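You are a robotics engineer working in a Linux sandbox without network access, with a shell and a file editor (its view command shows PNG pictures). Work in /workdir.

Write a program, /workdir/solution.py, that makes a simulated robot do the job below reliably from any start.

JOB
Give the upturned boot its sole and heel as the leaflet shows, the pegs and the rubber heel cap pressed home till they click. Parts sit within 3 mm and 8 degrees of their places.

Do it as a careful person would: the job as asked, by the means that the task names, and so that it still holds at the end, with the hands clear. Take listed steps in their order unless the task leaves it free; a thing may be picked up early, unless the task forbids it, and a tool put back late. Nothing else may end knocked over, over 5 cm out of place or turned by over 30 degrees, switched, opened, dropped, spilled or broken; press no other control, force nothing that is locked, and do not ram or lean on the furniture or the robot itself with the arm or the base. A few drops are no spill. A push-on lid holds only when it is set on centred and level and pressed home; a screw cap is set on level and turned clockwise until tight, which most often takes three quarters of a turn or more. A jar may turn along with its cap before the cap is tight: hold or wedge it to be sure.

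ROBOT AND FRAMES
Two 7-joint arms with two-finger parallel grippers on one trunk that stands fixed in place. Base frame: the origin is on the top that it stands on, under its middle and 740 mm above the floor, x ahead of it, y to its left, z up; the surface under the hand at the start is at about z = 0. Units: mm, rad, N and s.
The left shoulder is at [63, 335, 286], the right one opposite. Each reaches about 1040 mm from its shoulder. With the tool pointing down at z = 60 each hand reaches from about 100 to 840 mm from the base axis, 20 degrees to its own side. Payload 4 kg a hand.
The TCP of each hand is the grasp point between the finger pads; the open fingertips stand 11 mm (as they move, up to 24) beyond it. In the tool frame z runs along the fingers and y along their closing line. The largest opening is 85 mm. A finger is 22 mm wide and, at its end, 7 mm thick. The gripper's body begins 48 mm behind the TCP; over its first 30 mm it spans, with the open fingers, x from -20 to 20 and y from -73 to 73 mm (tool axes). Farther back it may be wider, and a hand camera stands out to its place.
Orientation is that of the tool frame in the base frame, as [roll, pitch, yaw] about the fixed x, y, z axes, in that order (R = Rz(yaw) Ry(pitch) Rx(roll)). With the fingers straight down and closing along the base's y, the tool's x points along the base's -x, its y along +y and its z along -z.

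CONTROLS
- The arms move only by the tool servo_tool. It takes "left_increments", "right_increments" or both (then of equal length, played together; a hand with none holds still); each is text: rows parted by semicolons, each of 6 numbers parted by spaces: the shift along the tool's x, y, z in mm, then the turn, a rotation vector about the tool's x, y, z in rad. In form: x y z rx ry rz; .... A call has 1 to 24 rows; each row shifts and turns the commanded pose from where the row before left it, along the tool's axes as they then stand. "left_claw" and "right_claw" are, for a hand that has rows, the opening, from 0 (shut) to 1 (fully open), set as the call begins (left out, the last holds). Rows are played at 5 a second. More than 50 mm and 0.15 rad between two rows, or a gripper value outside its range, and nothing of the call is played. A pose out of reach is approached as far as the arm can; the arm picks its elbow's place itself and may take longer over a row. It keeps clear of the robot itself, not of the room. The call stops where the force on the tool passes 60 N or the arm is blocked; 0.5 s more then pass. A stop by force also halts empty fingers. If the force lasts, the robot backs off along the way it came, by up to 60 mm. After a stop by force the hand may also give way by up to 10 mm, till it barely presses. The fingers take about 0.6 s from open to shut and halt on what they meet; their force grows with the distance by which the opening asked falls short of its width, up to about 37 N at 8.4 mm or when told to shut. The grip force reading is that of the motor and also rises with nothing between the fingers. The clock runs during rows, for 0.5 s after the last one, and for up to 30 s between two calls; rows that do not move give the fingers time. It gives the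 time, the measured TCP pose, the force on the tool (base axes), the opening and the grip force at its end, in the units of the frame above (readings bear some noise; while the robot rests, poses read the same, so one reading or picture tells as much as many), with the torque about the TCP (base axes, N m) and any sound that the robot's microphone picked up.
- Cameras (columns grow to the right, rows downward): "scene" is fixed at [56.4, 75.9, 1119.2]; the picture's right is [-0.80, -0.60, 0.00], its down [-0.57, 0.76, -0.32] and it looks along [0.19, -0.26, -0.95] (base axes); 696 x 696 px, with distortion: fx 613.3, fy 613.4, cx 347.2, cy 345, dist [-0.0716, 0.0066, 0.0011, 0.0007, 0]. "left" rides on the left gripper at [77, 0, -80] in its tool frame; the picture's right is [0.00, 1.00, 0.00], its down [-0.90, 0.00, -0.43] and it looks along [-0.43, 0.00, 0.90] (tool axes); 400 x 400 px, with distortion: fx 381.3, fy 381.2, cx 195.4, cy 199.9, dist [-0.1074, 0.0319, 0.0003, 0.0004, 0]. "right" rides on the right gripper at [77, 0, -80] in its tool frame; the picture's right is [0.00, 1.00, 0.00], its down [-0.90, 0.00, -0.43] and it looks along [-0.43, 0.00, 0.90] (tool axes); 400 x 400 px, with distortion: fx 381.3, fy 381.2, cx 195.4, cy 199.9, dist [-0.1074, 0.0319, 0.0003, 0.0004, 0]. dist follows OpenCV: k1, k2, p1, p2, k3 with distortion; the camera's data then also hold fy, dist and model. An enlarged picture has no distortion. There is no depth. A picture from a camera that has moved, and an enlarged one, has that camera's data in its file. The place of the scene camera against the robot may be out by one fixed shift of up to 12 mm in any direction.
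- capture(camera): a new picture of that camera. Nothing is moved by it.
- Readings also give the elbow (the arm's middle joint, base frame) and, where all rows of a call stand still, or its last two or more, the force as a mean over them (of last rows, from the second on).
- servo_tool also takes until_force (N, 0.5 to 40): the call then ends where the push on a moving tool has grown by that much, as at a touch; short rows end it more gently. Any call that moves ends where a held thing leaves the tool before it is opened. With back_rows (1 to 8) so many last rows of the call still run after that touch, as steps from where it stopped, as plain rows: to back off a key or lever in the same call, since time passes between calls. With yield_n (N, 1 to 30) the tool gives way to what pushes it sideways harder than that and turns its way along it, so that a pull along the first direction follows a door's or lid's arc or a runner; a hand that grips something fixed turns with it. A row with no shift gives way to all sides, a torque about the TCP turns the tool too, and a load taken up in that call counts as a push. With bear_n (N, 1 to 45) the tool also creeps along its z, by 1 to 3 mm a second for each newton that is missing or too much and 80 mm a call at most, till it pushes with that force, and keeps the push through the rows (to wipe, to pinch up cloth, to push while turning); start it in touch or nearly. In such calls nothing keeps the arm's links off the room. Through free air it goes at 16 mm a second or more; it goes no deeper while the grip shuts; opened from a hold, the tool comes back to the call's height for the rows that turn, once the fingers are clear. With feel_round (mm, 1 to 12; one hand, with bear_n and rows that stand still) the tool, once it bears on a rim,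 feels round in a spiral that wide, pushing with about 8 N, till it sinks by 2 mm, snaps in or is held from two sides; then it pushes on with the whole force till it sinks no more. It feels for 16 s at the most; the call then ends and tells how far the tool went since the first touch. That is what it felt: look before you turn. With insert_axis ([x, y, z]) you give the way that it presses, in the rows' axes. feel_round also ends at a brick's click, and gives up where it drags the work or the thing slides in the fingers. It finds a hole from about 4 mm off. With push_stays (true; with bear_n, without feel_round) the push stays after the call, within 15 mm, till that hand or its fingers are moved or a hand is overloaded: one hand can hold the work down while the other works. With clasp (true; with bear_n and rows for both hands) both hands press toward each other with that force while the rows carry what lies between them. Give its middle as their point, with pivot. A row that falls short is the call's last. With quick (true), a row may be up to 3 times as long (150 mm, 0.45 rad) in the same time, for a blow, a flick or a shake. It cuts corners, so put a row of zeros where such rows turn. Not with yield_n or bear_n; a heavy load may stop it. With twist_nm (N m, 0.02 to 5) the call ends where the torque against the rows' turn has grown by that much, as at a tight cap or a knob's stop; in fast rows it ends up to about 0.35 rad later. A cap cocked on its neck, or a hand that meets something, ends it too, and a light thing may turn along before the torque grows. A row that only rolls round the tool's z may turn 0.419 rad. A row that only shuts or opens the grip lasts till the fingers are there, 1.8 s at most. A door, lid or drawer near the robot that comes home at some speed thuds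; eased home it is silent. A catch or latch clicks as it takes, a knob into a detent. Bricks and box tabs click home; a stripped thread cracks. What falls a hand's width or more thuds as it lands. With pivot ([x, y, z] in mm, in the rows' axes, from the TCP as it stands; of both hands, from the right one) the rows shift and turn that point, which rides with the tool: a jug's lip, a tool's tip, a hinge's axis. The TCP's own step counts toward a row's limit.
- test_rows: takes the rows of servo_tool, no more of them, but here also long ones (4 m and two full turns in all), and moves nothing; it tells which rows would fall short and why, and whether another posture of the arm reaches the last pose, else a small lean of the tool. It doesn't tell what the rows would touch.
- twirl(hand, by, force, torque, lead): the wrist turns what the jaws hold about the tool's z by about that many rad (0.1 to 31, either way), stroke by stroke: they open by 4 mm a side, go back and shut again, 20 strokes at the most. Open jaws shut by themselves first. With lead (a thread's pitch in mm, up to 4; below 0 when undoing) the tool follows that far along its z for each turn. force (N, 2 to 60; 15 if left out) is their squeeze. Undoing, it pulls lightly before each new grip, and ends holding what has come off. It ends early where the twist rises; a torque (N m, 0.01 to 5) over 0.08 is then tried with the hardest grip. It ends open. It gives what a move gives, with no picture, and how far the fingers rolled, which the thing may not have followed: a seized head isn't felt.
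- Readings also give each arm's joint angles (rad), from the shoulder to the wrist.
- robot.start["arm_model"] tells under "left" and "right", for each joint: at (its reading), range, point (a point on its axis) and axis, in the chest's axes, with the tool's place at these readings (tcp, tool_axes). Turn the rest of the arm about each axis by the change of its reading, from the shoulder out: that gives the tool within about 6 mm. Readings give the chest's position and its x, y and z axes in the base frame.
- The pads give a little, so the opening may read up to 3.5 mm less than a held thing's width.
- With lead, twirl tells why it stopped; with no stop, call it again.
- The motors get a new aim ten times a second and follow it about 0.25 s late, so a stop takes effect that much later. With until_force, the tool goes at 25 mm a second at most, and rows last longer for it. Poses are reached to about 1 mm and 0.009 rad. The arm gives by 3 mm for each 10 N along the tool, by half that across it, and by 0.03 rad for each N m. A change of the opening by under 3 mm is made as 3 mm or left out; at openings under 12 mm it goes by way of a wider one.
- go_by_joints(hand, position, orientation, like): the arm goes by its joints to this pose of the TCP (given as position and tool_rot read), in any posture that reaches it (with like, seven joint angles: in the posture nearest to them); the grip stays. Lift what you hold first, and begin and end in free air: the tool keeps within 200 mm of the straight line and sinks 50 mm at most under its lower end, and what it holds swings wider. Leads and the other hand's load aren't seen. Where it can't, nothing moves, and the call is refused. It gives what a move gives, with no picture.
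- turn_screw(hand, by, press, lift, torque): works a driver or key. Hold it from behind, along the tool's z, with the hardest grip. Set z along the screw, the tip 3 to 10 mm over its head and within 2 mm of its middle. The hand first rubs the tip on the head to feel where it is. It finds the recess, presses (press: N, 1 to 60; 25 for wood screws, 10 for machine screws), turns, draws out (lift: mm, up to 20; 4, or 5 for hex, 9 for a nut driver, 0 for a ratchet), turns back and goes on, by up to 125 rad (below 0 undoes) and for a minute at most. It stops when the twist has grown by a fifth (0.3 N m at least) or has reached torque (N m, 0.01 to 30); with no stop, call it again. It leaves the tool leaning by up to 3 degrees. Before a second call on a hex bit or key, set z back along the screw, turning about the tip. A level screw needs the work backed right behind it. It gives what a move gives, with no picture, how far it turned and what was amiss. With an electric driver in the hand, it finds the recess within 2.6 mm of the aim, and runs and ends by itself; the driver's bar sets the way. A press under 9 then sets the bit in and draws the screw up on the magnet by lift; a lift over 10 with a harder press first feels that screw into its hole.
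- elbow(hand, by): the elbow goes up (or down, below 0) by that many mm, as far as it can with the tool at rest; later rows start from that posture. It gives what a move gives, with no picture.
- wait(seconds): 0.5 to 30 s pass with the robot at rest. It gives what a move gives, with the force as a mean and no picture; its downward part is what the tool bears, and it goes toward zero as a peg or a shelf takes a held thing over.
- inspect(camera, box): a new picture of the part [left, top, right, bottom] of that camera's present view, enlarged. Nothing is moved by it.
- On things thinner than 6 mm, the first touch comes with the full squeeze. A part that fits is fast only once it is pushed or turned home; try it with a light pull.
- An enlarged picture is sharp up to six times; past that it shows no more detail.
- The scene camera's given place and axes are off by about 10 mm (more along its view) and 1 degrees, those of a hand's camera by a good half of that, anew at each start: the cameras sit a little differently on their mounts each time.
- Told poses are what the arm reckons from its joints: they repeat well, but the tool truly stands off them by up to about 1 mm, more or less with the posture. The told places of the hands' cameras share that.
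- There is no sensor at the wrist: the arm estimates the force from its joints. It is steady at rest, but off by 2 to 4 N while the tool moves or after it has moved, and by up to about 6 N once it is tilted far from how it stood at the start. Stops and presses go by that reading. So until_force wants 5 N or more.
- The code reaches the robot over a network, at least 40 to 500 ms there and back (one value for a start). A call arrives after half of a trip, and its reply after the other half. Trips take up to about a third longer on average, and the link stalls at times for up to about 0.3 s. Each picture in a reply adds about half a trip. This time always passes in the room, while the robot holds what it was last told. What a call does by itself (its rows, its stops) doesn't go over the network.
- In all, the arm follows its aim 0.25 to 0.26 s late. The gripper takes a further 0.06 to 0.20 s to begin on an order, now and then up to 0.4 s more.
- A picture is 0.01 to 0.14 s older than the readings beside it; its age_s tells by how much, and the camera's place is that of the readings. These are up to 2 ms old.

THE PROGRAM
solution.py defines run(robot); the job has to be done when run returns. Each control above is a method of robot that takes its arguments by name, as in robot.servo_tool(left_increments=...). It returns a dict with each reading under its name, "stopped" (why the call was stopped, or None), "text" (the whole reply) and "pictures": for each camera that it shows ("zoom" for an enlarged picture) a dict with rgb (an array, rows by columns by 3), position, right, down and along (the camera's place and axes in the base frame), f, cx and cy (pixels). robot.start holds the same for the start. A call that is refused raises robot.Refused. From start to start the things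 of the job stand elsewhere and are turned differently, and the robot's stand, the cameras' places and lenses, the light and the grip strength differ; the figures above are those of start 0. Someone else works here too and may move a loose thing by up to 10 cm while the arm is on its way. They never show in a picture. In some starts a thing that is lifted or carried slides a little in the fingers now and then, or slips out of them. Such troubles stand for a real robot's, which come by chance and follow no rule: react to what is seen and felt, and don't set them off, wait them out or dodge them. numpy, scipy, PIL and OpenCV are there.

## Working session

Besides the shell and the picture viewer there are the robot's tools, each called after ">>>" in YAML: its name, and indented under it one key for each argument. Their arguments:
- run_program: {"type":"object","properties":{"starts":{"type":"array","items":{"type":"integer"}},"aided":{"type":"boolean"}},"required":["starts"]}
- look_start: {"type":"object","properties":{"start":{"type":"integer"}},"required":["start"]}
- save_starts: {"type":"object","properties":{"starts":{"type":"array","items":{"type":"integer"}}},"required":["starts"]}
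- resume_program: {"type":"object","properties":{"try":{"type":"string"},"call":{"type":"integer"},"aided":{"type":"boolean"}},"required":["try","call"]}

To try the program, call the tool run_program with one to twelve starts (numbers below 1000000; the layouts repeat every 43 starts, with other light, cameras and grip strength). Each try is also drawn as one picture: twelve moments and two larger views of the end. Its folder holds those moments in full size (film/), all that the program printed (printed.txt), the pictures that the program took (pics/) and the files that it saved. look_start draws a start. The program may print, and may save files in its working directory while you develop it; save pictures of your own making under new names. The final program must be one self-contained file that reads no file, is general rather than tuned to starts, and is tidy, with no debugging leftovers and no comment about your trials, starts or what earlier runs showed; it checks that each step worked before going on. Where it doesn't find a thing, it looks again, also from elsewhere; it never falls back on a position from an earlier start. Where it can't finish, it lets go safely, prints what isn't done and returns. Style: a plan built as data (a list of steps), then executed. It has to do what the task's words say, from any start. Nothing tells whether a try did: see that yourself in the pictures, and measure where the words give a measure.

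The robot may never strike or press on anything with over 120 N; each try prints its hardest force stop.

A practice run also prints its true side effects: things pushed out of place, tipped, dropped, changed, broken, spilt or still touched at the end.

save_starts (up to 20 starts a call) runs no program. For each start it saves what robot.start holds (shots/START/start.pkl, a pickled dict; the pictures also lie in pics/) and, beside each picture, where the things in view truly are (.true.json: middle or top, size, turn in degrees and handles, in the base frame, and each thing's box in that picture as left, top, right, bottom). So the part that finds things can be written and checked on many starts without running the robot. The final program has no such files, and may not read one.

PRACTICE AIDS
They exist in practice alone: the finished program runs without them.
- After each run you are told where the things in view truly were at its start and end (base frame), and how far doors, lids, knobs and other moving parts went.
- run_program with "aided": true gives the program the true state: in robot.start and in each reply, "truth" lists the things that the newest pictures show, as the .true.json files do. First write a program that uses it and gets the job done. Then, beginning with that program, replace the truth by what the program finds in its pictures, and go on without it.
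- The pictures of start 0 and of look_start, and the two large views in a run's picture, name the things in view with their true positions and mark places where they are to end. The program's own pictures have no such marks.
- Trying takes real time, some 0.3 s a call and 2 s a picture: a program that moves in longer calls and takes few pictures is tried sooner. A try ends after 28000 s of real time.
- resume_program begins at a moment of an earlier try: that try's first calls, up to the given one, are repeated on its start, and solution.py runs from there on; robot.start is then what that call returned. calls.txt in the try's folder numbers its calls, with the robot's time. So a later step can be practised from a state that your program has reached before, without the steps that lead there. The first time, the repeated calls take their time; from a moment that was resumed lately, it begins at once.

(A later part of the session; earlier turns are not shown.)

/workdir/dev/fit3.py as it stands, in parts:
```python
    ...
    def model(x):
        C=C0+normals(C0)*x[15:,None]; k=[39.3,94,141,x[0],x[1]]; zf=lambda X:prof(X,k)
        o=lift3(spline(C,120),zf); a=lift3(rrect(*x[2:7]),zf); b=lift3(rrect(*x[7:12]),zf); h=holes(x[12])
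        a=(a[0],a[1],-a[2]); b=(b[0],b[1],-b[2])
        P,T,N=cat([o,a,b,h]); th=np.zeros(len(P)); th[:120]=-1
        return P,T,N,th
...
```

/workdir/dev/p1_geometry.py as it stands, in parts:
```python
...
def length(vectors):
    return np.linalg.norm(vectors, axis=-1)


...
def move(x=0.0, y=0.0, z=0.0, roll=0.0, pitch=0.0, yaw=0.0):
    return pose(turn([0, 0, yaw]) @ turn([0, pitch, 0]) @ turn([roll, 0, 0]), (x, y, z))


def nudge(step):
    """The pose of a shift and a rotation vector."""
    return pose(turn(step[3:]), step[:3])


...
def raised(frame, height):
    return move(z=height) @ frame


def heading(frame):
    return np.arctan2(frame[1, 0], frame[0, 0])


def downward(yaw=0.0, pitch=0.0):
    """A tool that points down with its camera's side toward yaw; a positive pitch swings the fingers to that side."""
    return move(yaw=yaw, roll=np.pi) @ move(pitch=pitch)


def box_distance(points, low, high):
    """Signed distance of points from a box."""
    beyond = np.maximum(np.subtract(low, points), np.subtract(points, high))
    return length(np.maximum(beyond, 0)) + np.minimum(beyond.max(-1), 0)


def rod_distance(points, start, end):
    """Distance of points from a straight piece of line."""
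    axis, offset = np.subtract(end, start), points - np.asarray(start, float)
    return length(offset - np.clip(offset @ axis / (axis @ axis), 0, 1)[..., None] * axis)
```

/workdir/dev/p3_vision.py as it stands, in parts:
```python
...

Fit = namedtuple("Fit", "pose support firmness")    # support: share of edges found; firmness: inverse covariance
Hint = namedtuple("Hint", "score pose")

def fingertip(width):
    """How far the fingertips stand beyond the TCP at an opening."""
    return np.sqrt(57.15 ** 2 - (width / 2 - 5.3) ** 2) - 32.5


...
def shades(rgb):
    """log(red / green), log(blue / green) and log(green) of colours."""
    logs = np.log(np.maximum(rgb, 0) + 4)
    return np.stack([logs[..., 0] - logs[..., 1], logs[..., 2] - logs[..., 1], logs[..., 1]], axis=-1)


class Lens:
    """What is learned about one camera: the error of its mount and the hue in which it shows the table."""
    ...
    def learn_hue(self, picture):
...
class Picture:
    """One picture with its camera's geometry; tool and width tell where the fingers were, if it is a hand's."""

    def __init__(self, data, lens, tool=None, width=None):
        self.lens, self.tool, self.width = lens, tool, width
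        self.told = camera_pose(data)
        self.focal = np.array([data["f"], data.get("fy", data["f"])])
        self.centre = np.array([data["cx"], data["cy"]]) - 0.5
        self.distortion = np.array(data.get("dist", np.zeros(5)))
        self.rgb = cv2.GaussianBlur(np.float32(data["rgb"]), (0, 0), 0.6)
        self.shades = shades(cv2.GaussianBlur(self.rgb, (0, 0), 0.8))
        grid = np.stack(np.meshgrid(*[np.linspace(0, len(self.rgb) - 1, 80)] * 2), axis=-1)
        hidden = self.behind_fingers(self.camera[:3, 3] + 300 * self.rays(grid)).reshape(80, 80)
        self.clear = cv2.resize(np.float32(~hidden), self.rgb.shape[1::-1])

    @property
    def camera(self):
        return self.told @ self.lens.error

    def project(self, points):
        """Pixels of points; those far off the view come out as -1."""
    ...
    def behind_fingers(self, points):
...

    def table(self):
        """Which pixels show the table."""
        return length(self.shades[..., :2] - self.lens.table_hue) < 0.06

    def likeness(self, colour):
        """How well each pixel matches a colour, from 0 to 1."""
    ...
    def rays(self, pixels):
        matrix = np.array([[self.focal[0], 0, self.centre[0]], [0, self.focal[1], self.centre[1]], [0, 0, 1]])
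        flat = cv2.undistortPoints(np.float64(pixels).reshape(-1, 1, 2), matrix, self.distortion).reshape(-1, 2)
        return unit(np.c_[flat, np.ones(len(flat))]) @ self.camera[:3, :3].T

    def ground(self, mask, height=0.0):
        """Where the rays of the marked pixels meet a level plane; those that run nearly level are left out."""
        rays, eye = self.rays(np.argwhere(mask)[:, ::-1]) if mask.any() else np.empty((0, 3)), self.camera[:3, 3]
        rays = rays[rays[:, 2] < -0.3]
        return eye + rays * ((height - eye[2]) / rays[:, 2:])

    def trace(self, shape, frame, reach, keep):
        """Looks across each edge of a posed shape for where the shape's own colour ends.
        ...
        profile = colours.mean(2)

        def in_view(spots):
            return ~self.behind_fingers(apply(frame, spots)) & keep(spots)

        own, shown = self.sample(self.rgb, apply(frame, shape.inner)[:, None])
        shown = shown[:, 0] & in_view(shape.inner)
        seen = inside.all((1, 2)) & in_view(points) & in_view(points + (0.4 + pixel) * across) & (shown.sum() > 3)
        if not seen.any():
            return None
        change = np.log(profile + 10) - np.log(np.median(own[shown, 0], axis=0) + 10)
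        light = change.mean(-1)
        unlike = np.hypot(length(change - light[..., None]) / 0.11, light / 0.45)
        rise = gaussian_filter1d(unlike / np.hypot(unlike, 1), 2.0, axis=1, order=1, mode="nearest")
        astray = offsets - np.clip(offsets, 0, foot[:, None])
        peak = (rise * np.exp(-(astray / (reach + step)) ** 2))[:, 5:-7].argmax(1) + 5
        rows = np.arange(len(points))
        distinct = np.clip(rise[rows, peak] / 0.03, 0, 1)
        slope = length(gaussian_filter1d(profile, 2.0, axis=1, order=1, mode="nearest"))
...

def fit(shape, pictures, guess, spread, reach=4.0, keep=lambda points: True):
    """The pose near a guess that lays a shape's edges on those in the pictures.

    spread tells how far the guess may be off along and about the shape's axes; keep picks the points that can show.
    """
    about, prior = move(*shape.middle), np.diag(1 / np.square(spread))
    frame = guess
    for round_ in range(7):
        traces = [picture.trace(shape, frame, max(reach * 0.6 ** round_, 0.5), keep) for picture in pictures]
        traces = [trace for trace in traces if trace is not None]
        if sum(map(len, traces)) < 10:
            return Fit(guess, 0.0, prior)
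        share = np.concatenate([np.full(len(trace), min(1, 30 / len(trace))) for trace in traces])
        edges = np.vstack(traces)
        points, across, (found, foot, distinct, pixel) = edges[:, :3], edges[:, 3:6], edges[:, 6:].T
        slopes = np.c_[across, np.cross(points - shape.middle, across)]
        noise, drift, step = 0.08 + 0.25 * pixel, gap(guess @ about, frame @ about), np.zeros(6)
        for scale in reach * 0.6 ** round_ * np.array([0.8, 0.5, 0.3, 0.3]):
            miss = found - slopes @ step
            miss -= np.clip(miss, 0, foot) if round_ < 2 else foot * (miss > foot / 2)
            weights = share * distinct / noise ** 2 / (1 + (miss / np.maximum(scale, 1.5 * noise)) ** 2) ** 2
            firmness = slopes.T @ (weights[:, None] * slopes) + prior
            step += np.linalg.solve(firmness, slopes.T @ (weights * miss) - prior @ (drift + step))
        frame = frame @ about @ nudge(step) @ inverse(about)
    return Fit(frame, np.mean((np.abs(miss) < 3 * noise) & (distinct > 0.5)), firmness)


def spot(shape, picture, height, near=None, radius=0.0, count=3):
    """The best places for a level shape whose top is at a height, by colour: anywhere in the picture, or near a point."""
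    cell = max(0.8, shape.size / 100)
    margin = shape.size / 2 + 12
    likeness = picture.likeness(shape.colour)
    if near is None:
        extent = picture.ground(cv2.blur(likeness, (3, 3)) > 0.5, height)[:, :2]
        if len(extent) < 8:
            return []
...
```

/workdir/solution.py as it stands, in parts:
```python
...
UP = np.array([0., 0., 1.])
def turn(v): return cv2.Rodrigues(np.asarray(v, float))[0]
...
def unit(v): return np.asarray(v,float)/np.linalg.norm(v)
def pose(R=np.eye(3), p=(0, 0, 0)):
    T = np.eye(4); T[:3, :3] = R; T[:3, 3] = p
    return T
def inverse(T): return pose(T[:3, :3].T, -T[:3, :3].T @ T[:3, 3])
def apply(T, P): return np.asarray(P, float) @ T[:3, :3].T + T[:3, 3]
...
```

View /workdir/pics/a.png

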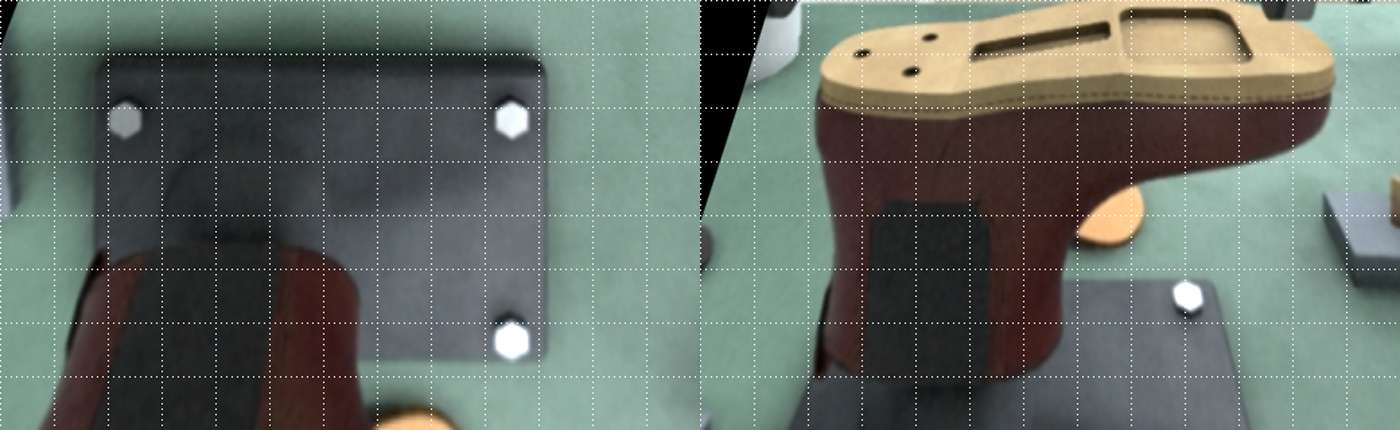

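```bash
cd /workdir; python3 - <<'E'
s=open('dev/p3_vision.py').read()
s=s.replace('''Fit = namedtuple("Fit", "pose support firmness")    # support: share of edges found; firmness: inverse covariance
''','''# A measured pose, its covariance (shift and turn about the shape's middle) and the share of its edges that were found.
Fit = namedtuple("Fit", "pose doubt support")
''')
a=s.index("def fit(shape"); b=s.index("def spot(")
s=s[:a]+'''def doubt(x, y, z, roll, pitch, yaw):
    return np.diag(np.square([x, y, z, roll, pitch, yaw]))


def fit(shape, picture, guess, guess_doubt, reach=4.0, keep=lambda points: True):
    """The pose near a guess that lays a shape's edges on those in a picture; keep picks the points that can show."""
    about, prior = move(*shape.middle), np.linalg.inv(guess_doubt)
    frame = guess
    for round_ in range(8):
        span = max(reach * 0.65 ** round_, 0.5)
        edges = picture.trace(shape, frame, span, keep)
        if len(edges) < 10:
            return Fit(guess, guess_doubt, 0.0)
        points, across, (found, foot, distinct, pixel) = edges[:, :3], edges[:, 3:6], edges[:, 6:].T
        slopes = np.c_[across, np.cross(points - shape.middle, across)]
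        noise, drift, step = 0.08 + 0.25 * pixel, gap(guess @ about, frame @ about), np.zeros(6)
        trust = min(1, 30 / len(edges)) * distinct / noise ** 2
        for scale in span * np.array([0.8, 0.5, 0.3, 0.3]):
            miss = found - slopes @ step
            miss -= np.clip(miss, 0, foot) if round_ < 2 else foot * (miss > foot / 2)
            weights = trust / (1 + (miss / np.maximum(scale, 1.5 * noise)) ** 2) ** 2
            firmness = slopes.T @ (weights[:, None] * slopes) + prior
            step += np.linalg.solve(firmness, slopes.T @ (weights * miss) - prior @ (drift + step))
        frame = frame @ about @ nudge(step) @ inverse(about)
    return Fit(frame, np.linalg.inv(firmness), np.mean((np.abs(miss) < 3 * noise) & (distinct > 0.5)))


'''+s[b:]
s=s.replace("""        if not seen.any():
            return None
""","""        if not seen.any():
            return np.empty((0, 10))
""")
s=s.replace('''    """One picture with its camera's geometry; tool and width tell where the fingers were, if it is a hand's."""

    def __init__(self, data, lens, tool=None, width=None):''','''    """One picture with its camera's geometry. tool and width place the fingers; balls stand for arms in the view."""

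    def __init__(self, data, lens, tool=None, width=None, balls=np.empty((0, 4))):''')
s=s.replace("""        hidden = self.behind_fingers(self.camera[:3, 3] + 300 * self.rays(grid)).reshape(80, 80)
        self.clear = cv2.resize(np.float32(~hidden), self.rgb.shape[1::-1])
""","""        rays, offsets = self.rays(grid), balls[:, :3] - self.camera[:3, 3]
        hidden = self.behind_fingers(self.camera[:3, 3] + 300 * rays)
        hidden |= np.any(rays @ offsets.T > np.sqrt(np.maximum(length(offsets) ** 2 - balls[:, 3] ** 2, 0)), axis=1)
        self.clear = cv2.resize(np.float32(~hidden).reshape(80, 80), self.rgb.shape[1::-1])
""")
s=s.replace('''    def table(self):
        """Which pixels show the table."""
        return length(self.shades[..., :2] - self.lens.table_hue) < 0.06
''','''    def table(self):
        """Which pixels show the table."""
        return (length(self.shades[..., :2] - self.lens.table_hue) < 0.06) & (self.clear > 0.9)
''')
open('dev/p3_vision.py','w').write(s)
E
cat > dev/p4_motion.py <<'E'


# -------------------------------------------------------------------------------------------------------------- room

CLUTTER = 42.0          # nothing loose on the table stands higher
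LEAFLET_WIDTH, LEAFLET_DEPTH, LEAFLET_HEIGHT = 420.0, 193.0, 265.0
PAPER = Colour(0.23, 0.08, 0.7, 0.09, 0.3)


class Room:
    """The obstacles: the robot's own stand, the boot, the leaflet, and walls wherever no table top has been seen."""

    def __init__(self, shoulders):
        self.shoulders = shoulders
        self.boot = self.leaflet = self.walls = None
        self.pegs = []
        self.table = np.array([shoulder[:2] + offset for shoulder in shoulders for offset in ([90, 90], [0, 110])] * 9)
        self.paper_edge = np.empty((0, 2))

    def note(self, picture):
        """Takes in where a picture shows bare table, and where white paper borders on it."""
        table = np.uint8(picture.table())
        if table.mean() > 0.04:
            sparse = np.zeros(table.shape, bool)
            sparse[::5, ::5] = True
            bare = cv2.erode(table, np.ones((5, 5))) > 0
            border = (cv2.dilate(np.uint8(bare), np.ones((15, 15))) > 0) & (picture.likeness(PAPER) > 0.5)
            self.table = np.vstack([self.table, picture.ground(bare & sparse)[:, :2]])
            self.paper_edge = np.vstack([self.paper_edge, picture.ground(border)[:, :2]])
        if self.boot is not None:
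            ahead = heading(self.boot) + np.pi / 2
            angles = ahead + np.arange(-20, 115, 5) * DEGREE
            normals = np.c_[np.cos(angles), np.sin(angles)]
            self.walls = normals, np.sort(self.table @ normals.T, axis=0)[-8]
            self.leaflet = self.find_leaflet(ahead) or self.leaflet

    def find_leaflet(self, ahead):
        """The frame of the leaflet's lower edge, which is the first long white edge behind the boot, and its ends."""
        lines = []
        for yaw in ahead + np.arange(-25, 26) * DEGREE:
            frame = move(*self.boot[:2, 3], yaw=yaw)
            depth, side = ((self.paper_edge - frame[:2, 3]) @ frame[:2, :2]).T
            cells = np.histogram2d(depth, side, [np.arange(100, 480, 4), np.arange(-700, 500, 10)])[0] > 0
            runs = (cells[1:] | cells[:-1]).sum(1)
            lines += [(104 + 4 * index, run, frame) for index, run in enumerate(runs) if run >= 13]
        if not lines:
            return None
        nearest = min(line[0] for line in lines)
        depth, _, frame = max((line for line in lines if line[0] < nearest + 110), key=lambda line: line[1])
        frame = frame @ move(x=depth)
        depth, side = ((self.paper_edge - frame[:2, 3]) @ frame[:2, :2]).T
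        first, middle, last = np.percentile(side[np.abs(depth) < 5], [3, 50, 97])
        depth, side = ((self.table - frame[:2, 3]) @ frame[:2, :2]).T
        beside = side[(depth > 25) & (depth < 70)]
        right = max(beside[beside < middle].max(initial=-np.inf), min(last - LEAFLET_WIDTH, first) - 10)
        left = min(beside[beside > middle].min(initial=np.inf), max(first + LEAFLET_WIDTH, last) + 10)
        return frame, right, left

    def boot_distance(self, points):
        if self.boot is None:
            return points[:, 2] - 200
        local = apply(inverse(self.boot), points)
        distances = [box_distance(local, (-25, -55, -150), (144, 55, -131)),
                     box_distance(local, (-17, -32, -150), (80, 32, -1)),
                     box_distance(local, (60, -34, -45), (174, 35, 4))]
        distances += [rod_distance(local, (*hole, 0), (*hole, 23)) - PEG_RADIUS for hole in self.pegs]
        return np.min(distances, axis=0)

    def leaflet_distance(self, points):
        if self.leaflet is None:
            return points[:, 2] - LEAFLET_HEIGHT - 10
        frame, right, left = self.leaflet
        x, y, z = apply(inverse(frame), points).T
        face = (z * LEAFLET_DEPTH - x * LEAFLET_HEIGHT) / np.hypot(LEAFLET_DEPTH, LEAFLET_HEIGHT)
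        return np.max([face, z - LEAFLET_HEIGHT, right - y, y - left], axis=0) - 10

    def distance(self, points):
        """How far points are from the nearest obstacle."""
        distances = [self.boot_distance(points), self.leaflet_distance(points),
                     rod_distance(points, (0, 0, 0), (0, 0, 70)) - 55,
                     box_distance(points, (-120, -42, 80), (62, 42, 135)),
                     rod_distance(points, (0, 0, 100), (-60, 0, 1100)) - 40]
        distances += [rod_distance(points, shoulder * [1, 1, 0], shoulder) - 56 for shoulder in self.shoulders]
        if self.walls is not None:
            normals, offsets = self.walls
            distances.append((offsets - points[:, :2] @ normals.T).min(1))
        return np.min(distances, axis=0)


# -------------------------------------------------------------------------------------------------------------- arms

FULL_OPENING = 85.0
CRUISE = 270.0          # height of the TCP on longer ways


class Trouble(Exception):
    """Something did not go as meant; the step in hand has to start over."""


class Linkage:
    """The joints of one arm."""

    def __init__(self, model, chest):
        self.zero, (self.low, self.high) = np.array(model["at"]), np.array(model["range"]).T
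        self.points, self.axes = np.array(model["point"]) + chest, unit(model["axis"])
        self.tool = pose(Rotation.from_matrix(np.transpose(model["tool_axes"])).as_matrix(), model["tcp"] + chest)
        self.shoulder = np.r_[self.points[0, :2], self.points[1, 2]]

    def forward(self, angles):
        """The tool's pose, and a point on and the axis of each joint."""
        rotation, shift = np.eye(3), np.zeros(3)
        points, axes = np.empty((7, 3)), np.empty((7, 3))
        for i in range(7):
            points[i], axes[i] = rotation @ self.points[i] + shift, rotation @ self.axes[i]
            rotation = turn(axes[i] * (angles[i] - self.zero[i])) @ rotation
            shift = points[i] - rotation @ self.points[i]
        return pose(rotation, shift) @ self.tool, points, axes

    def solve(self, target):
        """Joint angles that reach a pose with the elbow up and some room left in every joint, or None."""
        wrist = target[:3, 3] - 360 * target[:3, 2] - self.shoulder
        angles = np.array([np.sign(self.axes[0, 2]) * np.arctan2(wrist[1], wrist[0]), 0.6, 0, 1.7, 0, 0.84, 0])
        tool, _, axes = self.forward(angles)
        angles[6] = np.arctan2(np.cross(tool[:3, 0], target[:3, 0]) @ axes[6], tool[:3, 0] @ target[:3, 0])
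        spare = np.array([0.1, 0.1, 0.1, 0.06, 0.1, 0.08, 0.2])
        low, high, pull = self.low + spare, self.high - spare, np.array([0, 0, 1e-3, 0, 3e-4, 0, 0])
        for _ in range(40):
            angles = np.clip(angles, low, high)
            tool, points, axes = self.forward(angles)
            error = np.r_[(target[:3, 3] - tool[:3, 3]) / 300, cv2.Rodrigues(target[:3, :3] @ tool[:3, :3].T)[0][:, 0]]
            slopes = np.c_[np.cross(axes, tool[:3, 3] - points) / 300, axes].T
            stiffness, drive = slopes.T @ slopes + np.diag(pull + 2e-4), slopes.T @ error - pull * angles
            step = np.linalg.solve(stiffness, drive)
            free = ~((angles <= low) & (step < 0) | (angles >= high) & (step > 0))
            step[:] = 0
            step[free] = np.linalg.solve(stiffness[np.ix_(free, free)], drive[free])
            if np.abs(step).max() < 1e-3:
                break
            angles = angles + step * min(1, 0.4 / np.abs(step).max())
        return np.clip(angles, low, high) if length(error) < 0.006 else None


def hand_balls(width):
    """Balls (x, y, z, radius) that fill a hand at an opening; the first PAD_BALLS are the ends of its pads."""
    half, tip = width / 2, fingertip(width)
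    balls = [(x, side * (half + 4), tip - 4, 4) for x in (-7, 0, 7) for side in (1, -1)]
    for side in (1, -1):
        balls += [(x, side * (half + 7), tip - back, 7) for x in (-5, 5) for back in (13, 24)]
        balls += [(0, side * (half + 13), tip - 40, 17), (0, side * (32 + half / 2), -62, 21)]
    balls += [(0, 0, -72, 26), (0, 0, -105, 45), (0, 0, -150, 45), (0, 0, -205, 48), (0, 0, -260, 48)]
    return np.array(balls + [(80, 0, -92, 30), (45, 0, -110, 30), (55, 0, -190, 35)], float)


PAD_BALLS = 6


def placed(frame, balls):
    return np.c_[apply(frame, balls[:, :3]), balls[:, 3]]


class Arm:
    """One arm with its hand and camera."""

    def __init__(self, robot, name):
        self.robot, self.name, self.lens = robot, name, Lens()
        self.linkage = Linkage(robot.start["arm_model"][name], np.array(robot.start["chest position"]))
        self.room = self.other = None
        self.read(robot.start)
        self.aim = self.tool
        self.load = np.empty((0, 4))    # balls that fill what the hand carries
        self.first_view = Picture(robot.start["pictures"][name], self.lens, self.tool, self.width)
        self.told_mount = inverse(self.tool) @ self.first_view.told

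    def read(self, reply):
        def reading(key):
            return np.array(reply[f"{self.name}_{key}"])

        self.tool = pose(Rotation.from_euler("xyz", reading("tool_rot")).as_matrix(), reading("position"))
        self.angles, self.width, self.force = reading("joint angles"), float(reading("width")), reading("ft_force")

    @property
    def mount(self):
        return self.told_mount @ self.lens.error

    def balls(self, angles, width, tool=None):
        """Balls that fill the hand, its load and the arm."""
        reckoned, joints, _ = self.linkage.forward(angles)
        links = np.vstack([np.linspace(joints[1], joints[3], 8)[3:], np.linspace(joints[3], joints[5], 7)[1:],
                           [(2 * joints[5] + joints[6]) / 3]])
        hand = placed(reckoned if tool is None else tool, np.vstack([hand_balls(width), self.load]))
        return np.vstack([hand, np.c_[links, np.full(len(links), 56)]])

    def clearance(self, balls, floor=CLUTTER):
        """The gap between balls and the room, the other arm or a level floor."""
        other = self.other.balls(self.other.angles, self.other.width)
        to_other = (length(balls[:, None, :3] - other[:, :3]) - other[:, 3] - 20).min(1)
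        return np.min(np.min([self.room.distance(balls[:, :3]), to_other, balls[:, 2] - floor], axis=0) - balls[:, 3])

    def posture(self, target, margin=12):
        """Joint angles for a pose in free air, or None."""
        angles = self.linkage.solve(target)
        return angles if angles is not None and self.clearance(self.balls(angles, self.width)) > margin else None

    def way_clear(self, start, end):
        steps = int(np.abs(end - start)[:6].sum() / 0.06 + abs(end - start)[6] / 0.2) + 3
        gaps = [self.clearance(self.balls(angles, self.width)) for angles in np.linspace(start, end, steps)]
        return min(gaps) > min(12, gaps[0] - 2, gaps[-1] - 2)

    def route(self, target):
        """Poses, with their joint angles, by which the arm gets to a target without touching anything, or None."""
        def above(frame, height):
            return raised(frame, max(height - frame[2, 3], 0))

        def detours():
            yield []
            for height in (CRUISE, CRUISE + 110):
                up, over = above(self.aim, height), above(target, height)
                yield from ([up], [over], [up, over])
            for distance, yaw in product((330, 430), np.array([0, -40, 40, -80, 80, -120, 120]) * DEGREE):
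                middle = move(*self.linkage.shoulder[:2], CRUISE + 110, yaw=yaw) @ move(distance) @ downward()
                yield from ([middle], [above(self.aim, CRUISE), middle, above(target, CRUISE)])

        goal = self.linkage.solve(target)
        for poses in detours() if goal is not None else ():
            postures = [self.angles] + [self.posture(frame, 5) for frame in poses] + [goal]
            if all(angles is not None for angles in postures):
                legs = list(zip(postures, postures[1:]))
                if all(abs(end[0] - start[0]) < 1.7 and self.way_clear(start, end) for start, end in legs):
                    return list(zip(poses + [target], postures[1:]))
        return None

    def call(self, control, **arguments):
        try:
            reply = getattr(self.robot, control)(**arguments)
        except self.robot.Refused as refusal:
            raise Trouble(f"the {self.name} arm refused a move: {refusal}") from None
        self.read(reply)
        return reply

    def travel(self, target):
        """Goes to a pose by the joints, round the obstacles."""
        route = self.route(target)
        if route is None:
            raise Trouble(f"the {self.name} arm has no free way")
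        for frame, angles in route:
            orientation = Rotation.from_matrix(frame[:3, :3]).as_euler("xyz").tolist()
            reply = self.call("go_by_joints", hand=self.name, position=frame[:3, 3].tolist(), orientation=orientation,
                              like=angles.tolist())
            self.aim = self.tool if reply["stopped"] else frame
            if reply["stopped"]:
                raise Trouble(f"the {self.name} arm was stopped on its way: {reply['stopped']}")

    def line(self, target, step=15.0, opening=None, rest=0, **options):
        """Moves the tool straight to a pose, then rests for some rows. Gives the reply."""
        start, way = self.aim, gap(self.aim, target)
        count = int(np.ceil(max(min(length(way[:3]) / step, 24 - rest), length(way[3:]) / 0.1) - 1e-6))
        rows = [np.r_[turn(way[3:] * i / count).T @ way[:3], way[3:]] / count for i in range(count)]
        rows += [np.zeros(6)] * max(rest, not rows)
        options[f"{self.name}_increments"] = ";".join(" ".join(f"{value:.5f}" for value in row) for row in rows)
        if opening is not None:
            options[f"{self.name}_claw"] = min(opening / FULL_OPENING, 1.0)
        reply = self.call("servo_tool", **options)
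        if not reply["stopped"]:
            self.aim = target
        elif "now lies on" in reply["stopped"] and count:
            self.aim = start @ nudge(way * (gap(start, self.tool)[:3] @ way[:3]) / (way[:3] @ way[:3]))
        else:
            self.aim = self.tool
        return reply

    def glide(self, target, step=15.0, **options):
        """A straight move that must meet nothing."""
        reply = self.line(target, step, **options)
        if reply["stopped"] or length(gap(self.tool, target)[:3]) > 4:
            raise Trouble(f"the {self.name} hand did not get where it was sent: {reply['stopped']}")

    def open(self, width):
        return self.line(self.aim, opening=width, rest=4)

    def look(self, points=None):
        """A picture by the hand's camera: the whole view, or enlarged round some points."""
        balls = self.other.balls(self.other.angles, self.other.width)
        if points is not None:
            edge = len(self.first_view.rgb)
            pixels = self.first_view.project(apply(self.first_view.tool @ inverse(self.tool), points))
            pixels = np.clip(pixels[pixels[:, 0] != -1], 0, edge)
            side = int(max(np.ptp(pixels, axis=0).max() + 16, edge / 6)) if len(pixels) else edge
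            if side < 0.85 * edge:
                corner = np.clip((pixels.min(0) + pixels.max(0) - side) / 2, 0, edge - side).astype(int)
                reply = self.robot.inspect(camera=self.name, box=np.r_[corner, corner + side].tolist())
                return Picture(reply["pictures"]["zoom"], self.lens, self.tool, self.width, balls)
        reply = self.robot.capture(camera=self.name)
        return Picture(reply["pictures"][self.name], self.lens, self.tool, self.width, balls)

    def viewpoint(self, point, distance, yaw, pitch):
        """The tool's pose from which the camera looks at a point."""
        rotation = downward(yaw, pitch)[:3, :3]
        return pose(rotation, point - rotation @ apply(self.mount, distance * UP))

    def sees(self, tool, point):
        eye = (tool @ self.mount)[:3, 3]
        return self.room.distance(np.linspace(point, eye, 20)[2:]).min() > 0

    def view(self, point, distance, pitches=(20, 0, 40, -20, 55)):
        """Takes the camera to the handiest place from which it has a point in view. Tells whether there is one."""
        choices = []
        for (rank, pitch), yaw in product(enumerate(pitches), heading(self.aim) + np.arange(12) * np.pi / 6):
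            tool = self.viewpoint(point, distance, yaw, pitch * DEGREE)
            angles = self.posture(tool) if self.sees(tool, point) else None
            if angles is not None:
                choices.append((np.abs(angles - self.angles).max() + 0.3 * abs(angles[6]) + 1.5 * rank, tool))
        for _, tool in sorted(choices, key=lambda choice: choice[0])[:6]:
            if self.route(tool):
                self.travel(tool)
                return True
        return False
E
cat > dev/p5_job.py <<'E'


# --------------------------------------------------------------------------------------------------------- workbench

SURVEY = [("left", move(400, 130, 470) @ downward(0, 10 * DEGREE)),
          ("right", move(310, -280, 470) @ downward(0, 20 * DEGREE)),
          ("left", move(330, 230, 470) @ downward(-90 * DEGREE, 12 * DEGREE)),
          ("right", move(330, -120, 470) @ downward(0, 10 * DEGREE))]
PARKING = {"left": move(350, 260, 720) @ downward(-15 * DEGREE), "right": move(340, -430, 520) @ downward()}
# Yaw against the arm's own direction, pitch and distance of the views by which a camera is trued on the boot.
TRUING_VIEWS = [(0, 25, 300), (0, -5, 190), (-75, 15, 200), (-75, 45, 250), (0, 50, 220), (75, 25, 200),
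                (40, 0, 240), (-130, 25, 220), (130, 25, 220), (-40, 30, 210)]
VIEW_DOUBT = doubt(0.3, 0.3, 0.3, 0.002, 0.002, 0.002)      # between two poses of an arm


class Bench:
    """The two arms and what they know of the table."""

    def __init__(self, robot):
        self.robot = robot
        self.left, self.right = Arm(robot, "left"), Arm(robot, "right")
        self.arms = {"left": self.left, "right": self.right}
        self.room = Room([self.left.linkage.shoulder, self.right.linkage.shoulder])
        for arm, other in ((self.left, self.right), (self.right, self.left)):
            arm.room, arm.other = self.room, other
        self.boots = {}         # the boot's pose as each arm measures it
        self.overviews = []

    def overview(self, arm):
        picture = arm.look()
        arm.lens.learn_hue(picture)
        self.overviews.append(picture)
        if self.room.boot is None:
            hints = [hint for hint in spot(BOOT, picture, SEAT_HEIGHT + 5, count=1) if hint.score > 0.55]
            for hint in hints:
                found = fit(BOOT, picture, hint.pose, doubt(10, 10, 10, 0.01, 0.01, 0.1), 6)
                if found.support > 0.6:
                    self.room.boot = found.pose
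        self.room.note(picture)
        return picture

    def survey(self):
        """Looks over the table from high up until the boot and the leaflet are known."""
        for index, (name, tool) in enumerate(SURVEY):
            arm = self.arms[name]
            if index < 2 or self.room.leaflet is None:
                if arm.route(tool) is None:
                    self.park(arm.other)
                arm.travel(tool)
                self.overview(arm)
        if self.room.leaflet is None:
            raise Trouble("the boot or the leaflet was not found")

    def park(self, arm):
        if length(gap(arm.aim, PARKING[arm.name])) > 1:
            arm.travel(PARKING[arm.name])

    def true_camera(self, arm):
        """Measures the boot from several sides, which tells both its pose and how the camera sits on the hand."""
        self.park(arm.other)
        boot, sightings = self.room.boot, []
        outward = boot[:2, 3] - arm.linkage.shoulder[:2]
        for yaw, pitch, distance in TRUING_VIEWS:
            middle = apply(boot, BOOT.middle)
            tool = arm.viewpoint(middle, distance, np.arctan2(*outward[::-1]) + yaw * DEGREE, pitch * DEGREE)
            if len(sightings) == 6 or arm.posture(tool) is None or arm.route(tool) is None:
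                continue
            arm.travel(tool)
            picture = arm.look()
            hints = spot(BOOT, picture, middle[2], middle, 30, count=1)
            guess = hints[0].pose if hints and len(sightings) < 3 else boot
            found = fit(BOOT, picture, guess, doubt(10, 10, 10, 0.03, 0.03, 0.05), 6)
            if found.support > 0.75:
                sightings.append((picture.told, inverse(picture.camera) @ found.pose, found.doubt + VIEW_DOUBT))
                boot, arm.lens.error = reconcile(sightings, boot)
        if len(sightings) < 4:
            raise Trouble(f"the {arm.name} camera could not be trued on the boot")
        self.room.boot = self.boots[arm.name] = boot


def reconcile(sightings, boot):
    """The pose of the level boot and the error of the camera's mount that agree best with sightings of the boot."""
    about = move(*BOOT.middle)

    def unpack(values):
        return move(*values[:3], yaw=values[3]), nudge(values[4:])

    def misfits(values):
        frame, error = unpack(values)
        parts = [np.linalg.solve(np.linalg.cholesky(spread), gap(told @ error @ seen @ about, frame @ about))
                 for told, seen, spread in sightings]
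        return np.concatenate(parts + [values[4:] / np.repeat([6, 0.01], 3), [(values[2] - SEAT_HEIGHT) / 0.7]])

    start = np.r_[boot[:3, 3], heading(boot), np.zeros(6)]
    return unpack(least_squares(misfits, start, x_scale=[1, 1, 1, 0.01] + [1] * 3 + [0.01] * 3).x)
E
cat > dev/x_debug.py <<'E'


# ---- development harness
import pickle as _pk, time as _time, traceback as _tb, os as _os
np.set_printoptions(linewidth=200, suppress=True, precision=2)
def show(T): return '(%.2f %.2f %.2f | %.2f %.2f %.2f)'%(*T[:3,3],*np.degrees(Rotation.from_matrix(T[:3,:3]).as_euler('xyz')))
_NAME={id(v):k for k,v in list(globals().items()) if isinstance(v,(Plate,Peg))}
_pics=[]; _fits=[]
_pinit=Picture.__init__
def _init(self,data,lens,tool=None,width=None,*a,**k):
    _pinit(self,data,lens,tool,width,*a,**k); self.n=len(_pics)
    _pics.append(dict(data=data,tool=tool,width=width,error=lens.error.copy(),hue=lens.table_hue.copy()))
Picture.__init__=_init
_fit=fit
def fit(shape,picture,guess,guess_doubt,*a,**k):
    f=_fit(shape,picture,guess,guess_doubt,*a,**k)
    _fits.append((_NAME.get(id(shape)),picture.n,guess,guess_doubt,tuple(f),picture.lens.error.copy()))
    g=gap(guess@move(*shape.middle),f.pose@move(*shape.middle))
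    print('   fit%d %s p%d %s sup %.2f moved %s'%(len(_fits)-1,_NAME.get(id(shape)),picture.n,show(f.pose),f.support,g*[1,1,1,57.3,57.3,57.3]))
    return f
_call=Arm.call; _n=[0]
def _c(self,control,**a):
    r=_call(self,control,**a); t=r['text']; self._last=(control,a,r); return r
Arm.call=_c
def _wrap(name):
    f=getattr(Arm,name)
    def g(self,target,*a,**k):
        try: return f(self,target,*a,**k)
        finally:
            if hasattr(self,'_last'):
                c,aa,r=self._last; e=gap(target,self.tool)
                extra=' '.join(l for l in r['text'].split('\n') if any(w in l.lower() for w in ('sound','click','thud','felt','sank','micro')))
                print('  %s %s t%.0f %s err %s w%.1f F%s %s %s %s'%(self.name[0],name,r['t'],target[:3,3].round(1),e*[1,1,1,57.3,57.3,57.3],self.width,self.force.round(0),k or '',r['stopped'] or '',extra))
    setattr(Arm,name,g)
_wrap('line'); _wrap('travel')
_run=run
def run(robot):
    t=_time.time()
    try: _run(robot)
    except Exception: print(_tb.format_exc()[-900:])
    _pk.dump((_pics,_fits),open('debug.pkl','wb')); print('pictures',len(_pics),'real %.0f'%(_time.time()-t))
E
cat > dev/x_exp.py <<'E'
def run(robot):
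    b=Bench(robot); b.survey(); print('boot',show(b.room.boot),'leaflet',show(b.room.leaflet[0]),b.room.leaflet[1:],b.room.walls[1][[4,22]])
    for arm in (b.left,b.right):
        b.true_camera(arm); print('TRUED',arm.name,show(b.boots[arm.name]),show(arm.lens.error))
E
cat > build.sh <<'E'
#!/bin/sh
# build.sh [final|exp]
cd /workdir
case "$1" in
final) cat dev/p[0-8]_*.py > solution.py;;
exp) cat dev/p[0-8]_*.py dev/x_exp.py dev/x_debug.py > solution.py;;
*) cat dev/p[0-8]_*.py dev/x_debug.py > solution.py;;
esac
python3 -m py_compile solution.py && wc -l solution.py
E
chmod +x build.sh; ./build.sh exp
```

```text
903 solution.py
```

>>> run_program:
  starts: [17,7]

```text
start 17: the program ran to its end; ended at 17 s after 4 calls; force stops 0; side effects: none; picture: runs/011_start17/film.png
truly, at the start (base frame, mm): leather midsole middle [174.0, 90.0, 5.0], turned -56.0 degrees; rubber outsole middle [292.0, 308.0, 12.0], turned 52.0 degrees; brown heel lift middle [465.0, -338.0, 19.0], turned -93.0 degrees; cream heel lift middle [473.0, -169.0, 19.0], turned -93.0 degrees; red heel lift middle [469.0, -254.0, 19.0], turned -93.0 degrees; steel shank middle [373.0, -165.0, 19.0], turned -93.0 degrees; cork filler middle [369.0, -250.0, 19.0], turned -93.0 degrees; beech peg middle [240.0, -117.0, 21.0], turned -87.0 degrees; beech peg middle [242.0, -157.0, 21.0], turned -87.0 degrees; beech peg middle [244.0, -197.0, 21.0], turned -87.0 degrees; rubber heel cap middle [365.0, -335.0, 21.0], turned -93.0 degrees; leaflet middle [641.0, 67.0, 133.0], turned -90.0 degrees; spindle middle [396.0, -806.0, 24.0], turned -90.0 degrees
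truly, at the end (base frame, mm): leather midsole middle [174.0, 90.0, 5.0], turned -56.0 degrees; rubber outsole middle [292.0, 308.0, 12.0], turned 52.0 degrees; brown heel lift middle [465.0, -338.0, 19.0], turned -93.0 degrees; cream heel lift middle [473.0, -169.0, 19.0], turned -93.0 degrees; red heel lift middle [469.0, -254.0, 19.0], turned -93.0 degrees; steel shank middle [373.0, -165.0, 19.0], turned -93.0 degrees; cork filler middle [369.0, -250.0, 19.0], turned -93.0 degrees; beech peg middle [240.0, -117.0, 21.0], turned -87.0 degrees; beech peg middle [242.0, -157.0, 21.0], turned -87.0 degrees; beech peg middle [244.0, -197.0, 21.0], turned -87.0 degrees; rubber heel cap middle [365.0, -335.0, 21.0], turned -93.0 degrees
  l travel t9 [400. 130. 470.] err [-0.11 -0.2  -0.53 -0.21  0.08  0.  ] w85.3 F[-0.  0.  1.]   
   fit0 BOOT p2 (322.16 123.46 149.49 | -0.13 0.26 -90.88) sup 0.96 moved [-0.85  2.17  8.45 -0.13  0.26 -0.88]
  r travel t16 [ 310. -280.  470.] err [ 0.03  0.2  -0.09 -0.1  -0.12  0.22] w85.3 F[-1. -1. -1.]   
boot (322.16 123.46 149.49 | -0.13 0.26 -90.88) leaflet (554.13 119.87 0.00 | 0.00 0.00 -0.88) (np.float64(-252.5686405560847), np.float64(162.80532340479357)) [603.87 448.56]
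  r travel t16 [ 340. -430.  520.] err [ -30.   -149.8    49.9    -0.06   19.88    0.23] w85.3 F[-1. -1. -1.]   
Traceback (most recent call last):
  File "solution.py", line 901, in run
    try: _run(robot)
         ~~~~^^^^^^^
  File "solution.py", line 862, in run
    b.true_camera(arm); print('TRUED',arm.name,show(b.boots[arm.name]),show(arm.lens.error))
    ~~~~~~~~~~~~~^^^^^
  File "solution.py", line 823, in true_camera
    self.park(arm.other)
    ~~~~~~~~~^^^^^^^^^^^
  File "solution.py", line 819, in park
    arm.travel(PARKING[arm.name])
    ~~~~~~~~~~^^^^^^^^^^^^^^^^^^^
  File "solution.py", line 890, in g
    try: return f(self,target,*a,**k)
                ~^^^^^^^^^^^^^^^^^^^^
  File "solution.py", line 691, in travel
    raise Trouble(f"the {self.name} arm has no free way")
<run_path>.Trouble: the right arm has no free way

pictures 4 real 6

start 7: the program ran to its end; ended at 22 s after 5 calls; force stops 0; side effects: none; picture: runs/011_start7/film.png
truly, at the start (base frame, mm): leather midsole middle [187.0, 153.0, 9.0], turned -152.0 degrees; rubber outsole middle [-169.0, 74.0, 11.0], turned -152.0 degrees; brown heel lift middle [460.0, -108.0, 19.0], turned -42.0 degrees; cream heel lift middle [333.0, 4.0, 19.0], turned -42.0 degrees; red heel lift middle [397.0, -52.0, 19.0], turned -42.0 degrees; steel shank middle [268.0, -71.0, 19.0], turned -42.0 degrees; cork filler middle [332.0, -127.0, 19.0], turned -42.0 degrees; beech peg middle [72.0, -124.0, 21.0], turned -33.0 degrees; beech peg middle [106.0, -145.0, 21.0], turned -33.0 degrees; beech peg middle [139.0, -167.0, 21.0], turned -33.0 degrees; rubber heel cap middle [395.0, -184.0, 21.0], turned -42.0 degrees; heel board middle [362.0, -94.0, 9.0], turned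 -42.0 degrees; leaflet middle [354.0, 272.0, 133.0], turned -45.0 degrees
truly, at the end (base frame, mm): leather midsole middle [187.0, 153.0, 9.0], turned -152.0 degrees; rubber outsole middle [-169.0, 74.0, 11.0], turned -152.0 degrees; brown heel lift middle [460.0, -108.0, 19.0], turned -42.0 degrees; cream heel lift middle [333.0, 4.0, 19.0], turned -42.0 degrees; red heel lift middle [397.0, -52.0, 19.0], turned -42.0 degrees; steel shank middle [268.0, -71.0, 19.0], turned -42.0 degrees; cork filler middle [332.0, -127.0, 19.0], turned -42.0 degrees; beech peg middle [72.0, -124.0, 21.0], turned -33.0 degrees; beech peg middle [106.0, -145.0, 21.0], turned -33.0 degrees; beech peg middle [139.0, -167.0, 21.0], turned -33.0 degrees; rubber heel cap middle [395.0, -184.0, 21.0], turned -42.0 degrees; leaflet middle [354.0, 272.0, 133.0], turned -45.0 degrees
  l travel t10 [400. 130. 470.] err [ 0.05  0.    0.31  0.19 -0.09  0.11] w85.2 F[ 0. -1.  0.]   
   fit0 BOOT p2 (61.09 94.15 142.29 | -0.47 -0.20 -44.37) sup 0.96 moved [-3.79 -1.02  1.89 -0.46 -0.22  3.63]
  r travel t21 [ 310. -280.  470.] err [-0.5   0.   -0.08 -0.13  0.11  0.27] w85.2 F[1. 0. 2.]   
boot (61.09 94.15 142.29 | -0.47 -0.20 -44.37) leaflet (226.18 257.14 0.00 | 0.00 0.00 44.63) (np.float64(-300.30537705256086), np.float64(146.75069817843803)) [511.26 264.63]
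  r travel t21 [ 340. -430.  520.] err [ -30.5  -150.     50.1    -0.08   20.11    0.29] w85.2 F[1. 0. 2.]   
Traceback (most recent call last):
  File "solution.py", line 901, in run
    try: _run(robot)
         ~~~~^^^^^^^
  File "solution.py", line 862, in run
    b.true_camera(arm); print('TRUED',arm.name,show(b.boots[arm.name]),show(arm.lens.error))
    ~~~~~~~~~~~~~^^^^^
  File "solution.py", line 823, in true_camera
    self.park(arm.other)
    ~~~~~~~~~^^^^^^^^^^^
  File "solution.py", line 819, in park
    arm.travel(PARKING[arm.name])
    ~~~~~~~~~~^^^^^^^^^^^^^^^^^^^
  File "solution.py", line 890, in g
    try: return f(self,target,*a,**k)
                ~^^^^^^^^^^^^^^^^^^^^
  File "solution.py", line 691, in travel
    raise Trouble(f"the {self.name} arm has no free way")
<run_path>.Trouble: the right arm has no free way

pictures 4 real 8
```

```bash
cd /workdir; python3 - <<'E'
s=open('dev/p4_motion.py').read()
s=s.replace("""            self.walls = normals, np.sort(self.table @ normals.T, axis=0)[-8]
            self.leaflet = self.find_leaflet(ahead) or self.leaflet
""","""            self.leaflet = self.find_leaflet(ahead) or self.leaflet
            offsets = np.sort(self.table @ normals.T, axis=0)[-8]
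            if self.leaflet is not None:
                frame, right, left = self.leaflet
                back = apply(frame, (LEAFLET_DEPTH - 20, (right + left) / 2, 0))
                offsets = np.maximum(offsets, normals @ back[:2])
            self.walls = normals, offsets
""")
open('dev/p4_motion.py','w').write(s)
s=open('dev/p5_job.py').read()
a=s.index("PARKING = "); b=s.index("# Yaw against")
s=s[:a]+s[b:]
a=s.index("    def overview(self"); b=s.index("    def true_camera")
s=s[:a]+'''    def take_in(self, picture):
        """Learns the boot's place and the room's bounds from a wide picture, and keeps it for finding parts."""
        picture.lens.learn_hue(picture)
        self.overviews.append(picture)
        if self.room.boot is None:
            for hint in spot(BOOT, picture, SEAT_HEIGHT + 5, count=1):
                found = fit(BOOT, picture, hint.pose, doubt(10, 10, 10, 0.01, 0.01, 0.1), 6)
                if hint.score > 0.55 and found.support > 0.7:
                    self.room.boot = found.pose
        self.room.note(picture)
        return picture

    def survey(self):
        """Looks over the table from high up until the boot and the leaflet are known."""
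        for arm in self.arms.values():
            arm.lens.learn_hue(arm.first_view)
        for index, (name, tool) in enumerate(SURVEY):
            arm = self.arms[name]
            if index < 3 or self.room.leaflet is None:
                if arm.route(tool) is None:
                    self.make_way(arm, tool[:3, 3])
                arm.travel(tool)
                self.take_in(arm.look())
        for arm in self.arms.values():
            self.room.note(arm.first_view)
        if self.room.leaflet is None:
            raise Trouble("the boot or the leaflet was not found")

    def make_way(self, arm, *places):
        """Parks the other arm well away from the places where an arm is going to work."""
        idle = arm.other

        def distance(angles):
            balls = idle.balls(angles, idle.width)
            rods = [(place * [1, 1, 0], place * [1, 1, 0] + 700 * UP) for place in places]
            rods += [(top, arm.linkage.shoulder + 400 * UP) for _, top in rods]
            return min(np.min(rod_distance(balls[:, :3], *rod) - balls[:, 3]) for rod in rods)

        choices = [(min(distance(idle.angles), 260), None)]
        for yaw, (reach, height, pitch) in product(np.arange(-120, 121, 15), ((270, 330, 0), (380, 660, 40))):
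            tool = move(*idle.linkage.shoulder[:2], height, yaw=yaw * DEGREE) @ move(reach) @ downward(0, pitch * DEGREE)
            angles = idle.posture(tool, 25) if choices[0][0] < 240 else None
            if angles is not None:
                choices.append((min(distance(angles), 260) - 12 * np.abs(angles - idle.angles).max() - 10, tool))
        for _, tool in sorted(choices, key=lambda choice: -choice[0]):
            if tool is None:
                return
            if idle.route(tool):
                return idle.travel(tool)

'''+s[b:]
s=s.replace("""        self.park(arm.other)
        boot, sightings = self.room.boot, []
""","""        boot, sightings = self.room.boot, []
        self.make_way(arm, boot[:3, 3], apply(boot, 2 * BOOT.middle))
""")
open('dev/p5_job.py','w').write(s)
E
cat > dev/p6_parts.py <<'E'
E
cat > dev/x_exp.py <<'E'
def find(b,arm,shape,h):
    hint=max((x for p in b.overviews for x in spot(shape,p,h,count=1)),key=lambda x:x.score)
    c=apply(hint.pose,shape.middle); arm.view(c,230); p=arm.look()
    hint=spot(shape,p,h,c,60,1)[0]
    return fit(shape,p,hint.pose,doubt(3,3,3,.01,.01,.1),3),p
def run(robot):
    b=Bench(robot); b.survey(); print('boot',show(b.room.boot),'leaflet',show(b.room.leaflet[0]),b.room.leaflet[1:],b.room.walls[1][[4,22]])
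    for arm in (b.left,b.right):
        b.true_camera(arm); print('TRUED',arm.name,show(b.boots[arm.name]),show(arm.lens.error))
    arm=b.right; B=b.boots['right']
    blk,p=find(b,arm,PEG_BLOCK,16)
    for k,(hole,ang) in enumerate(zip(HOLES,(90,58.6,180))):
        P=blk.pose@move(40*(k-1),0,4.2); top=apply(P,PEG_LENGTH*UP); up=lambda Q:Q[:,2]>14
        yaws=heading(blk.pose)+np.array([0,.5,1,1.5])*np.pi; d=top[:2]-arm.linkage.shoulder[:2]; yaw=min(yaws,key=lambda a:-np.cos(a-np.arctan2(d[1],d[0])))
        G=lambda top,yaw: move(*top)@move(z=-10+fingertip(6))@downward(yaw)
        arm.travel(raised(G(top,yaw),40)); arm.open(24)
        f=fit(PEG,arm.look(apply(P,PEG.points if 0 else [[-8,-8,10],[8,8,40],[8,-8,10],[-8,8,40]])),P,doubt(3,3,.3,.02,.02,.001),3,up)
        top=apply(f.pose,PEG_LENGTH*UP); T=G(top,yaw); arm.glide(raised(T,20)); arm.glide(T,5); print(arm.open(0)['text'])
        H=inverse(arm.tool)@f.pose; arm.glide(raised(T,50),8)
        box=[[-8,-8,-3],[8,8,38],[8,-8,-3],[-8,8,38]]
        f=fit(PEG,arm.look(apply(arm.tool@H,box)),arm.tool@H,doubt(1,1,.3,.05,.05,.001),2); H=inverse(arm.tool)@f.pose; print('H',show(H))
        S=B@move(*hole); T=move(*S[:3,3])@downward(heading(B)+ang*DEGREE)@move(z=-H[2,3]); 
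        arm.travel(raised(T,40))
        f=fit(PEG,arm.look(apply(arm.tool@H,box)),arm.tool@H,doubt(1,1,.3,.05,.05,.001),2); H=inverse(arm.tool)@f.pose; print('H',show(H))
        T=move(*S[:3,3])@downward(heading(B)+ang*DEGREE)@move(*-H[:3,3])
        arm.glide(raised(T,4),10); arm.look(apply(S,[[-15,-15,0],[15,15,30],[15,-15,0],[-15,15,30]]))
        r=arm.line(raised(T,-14),1.5,until_force=12); print('tip',apply(inverse(S)@arm.tool@H,[0,0,0])); print(r['text'][-400:])
        r=arm.line(raised(T,-24),1.5,until_force=35); print('tip',apply(inverse(S)@arm.tool@H,[0,0,0])); print(r['text'][-400:])
        arm.open(16); arm.glide(raised(T,30)); b.room.pegs.append(hole)
        fit(PEG,arm.look(apply(S,[[-15,-15,0],[15,15,30],[15,-15,0],[-15,15,30]])),S@move(z=-10),doubt(.3,.3,3,.02,.02,.001),3,lambda Q:Q[:,2]>12)
E
./build.sh exp
```

```text
954 solution.py
```

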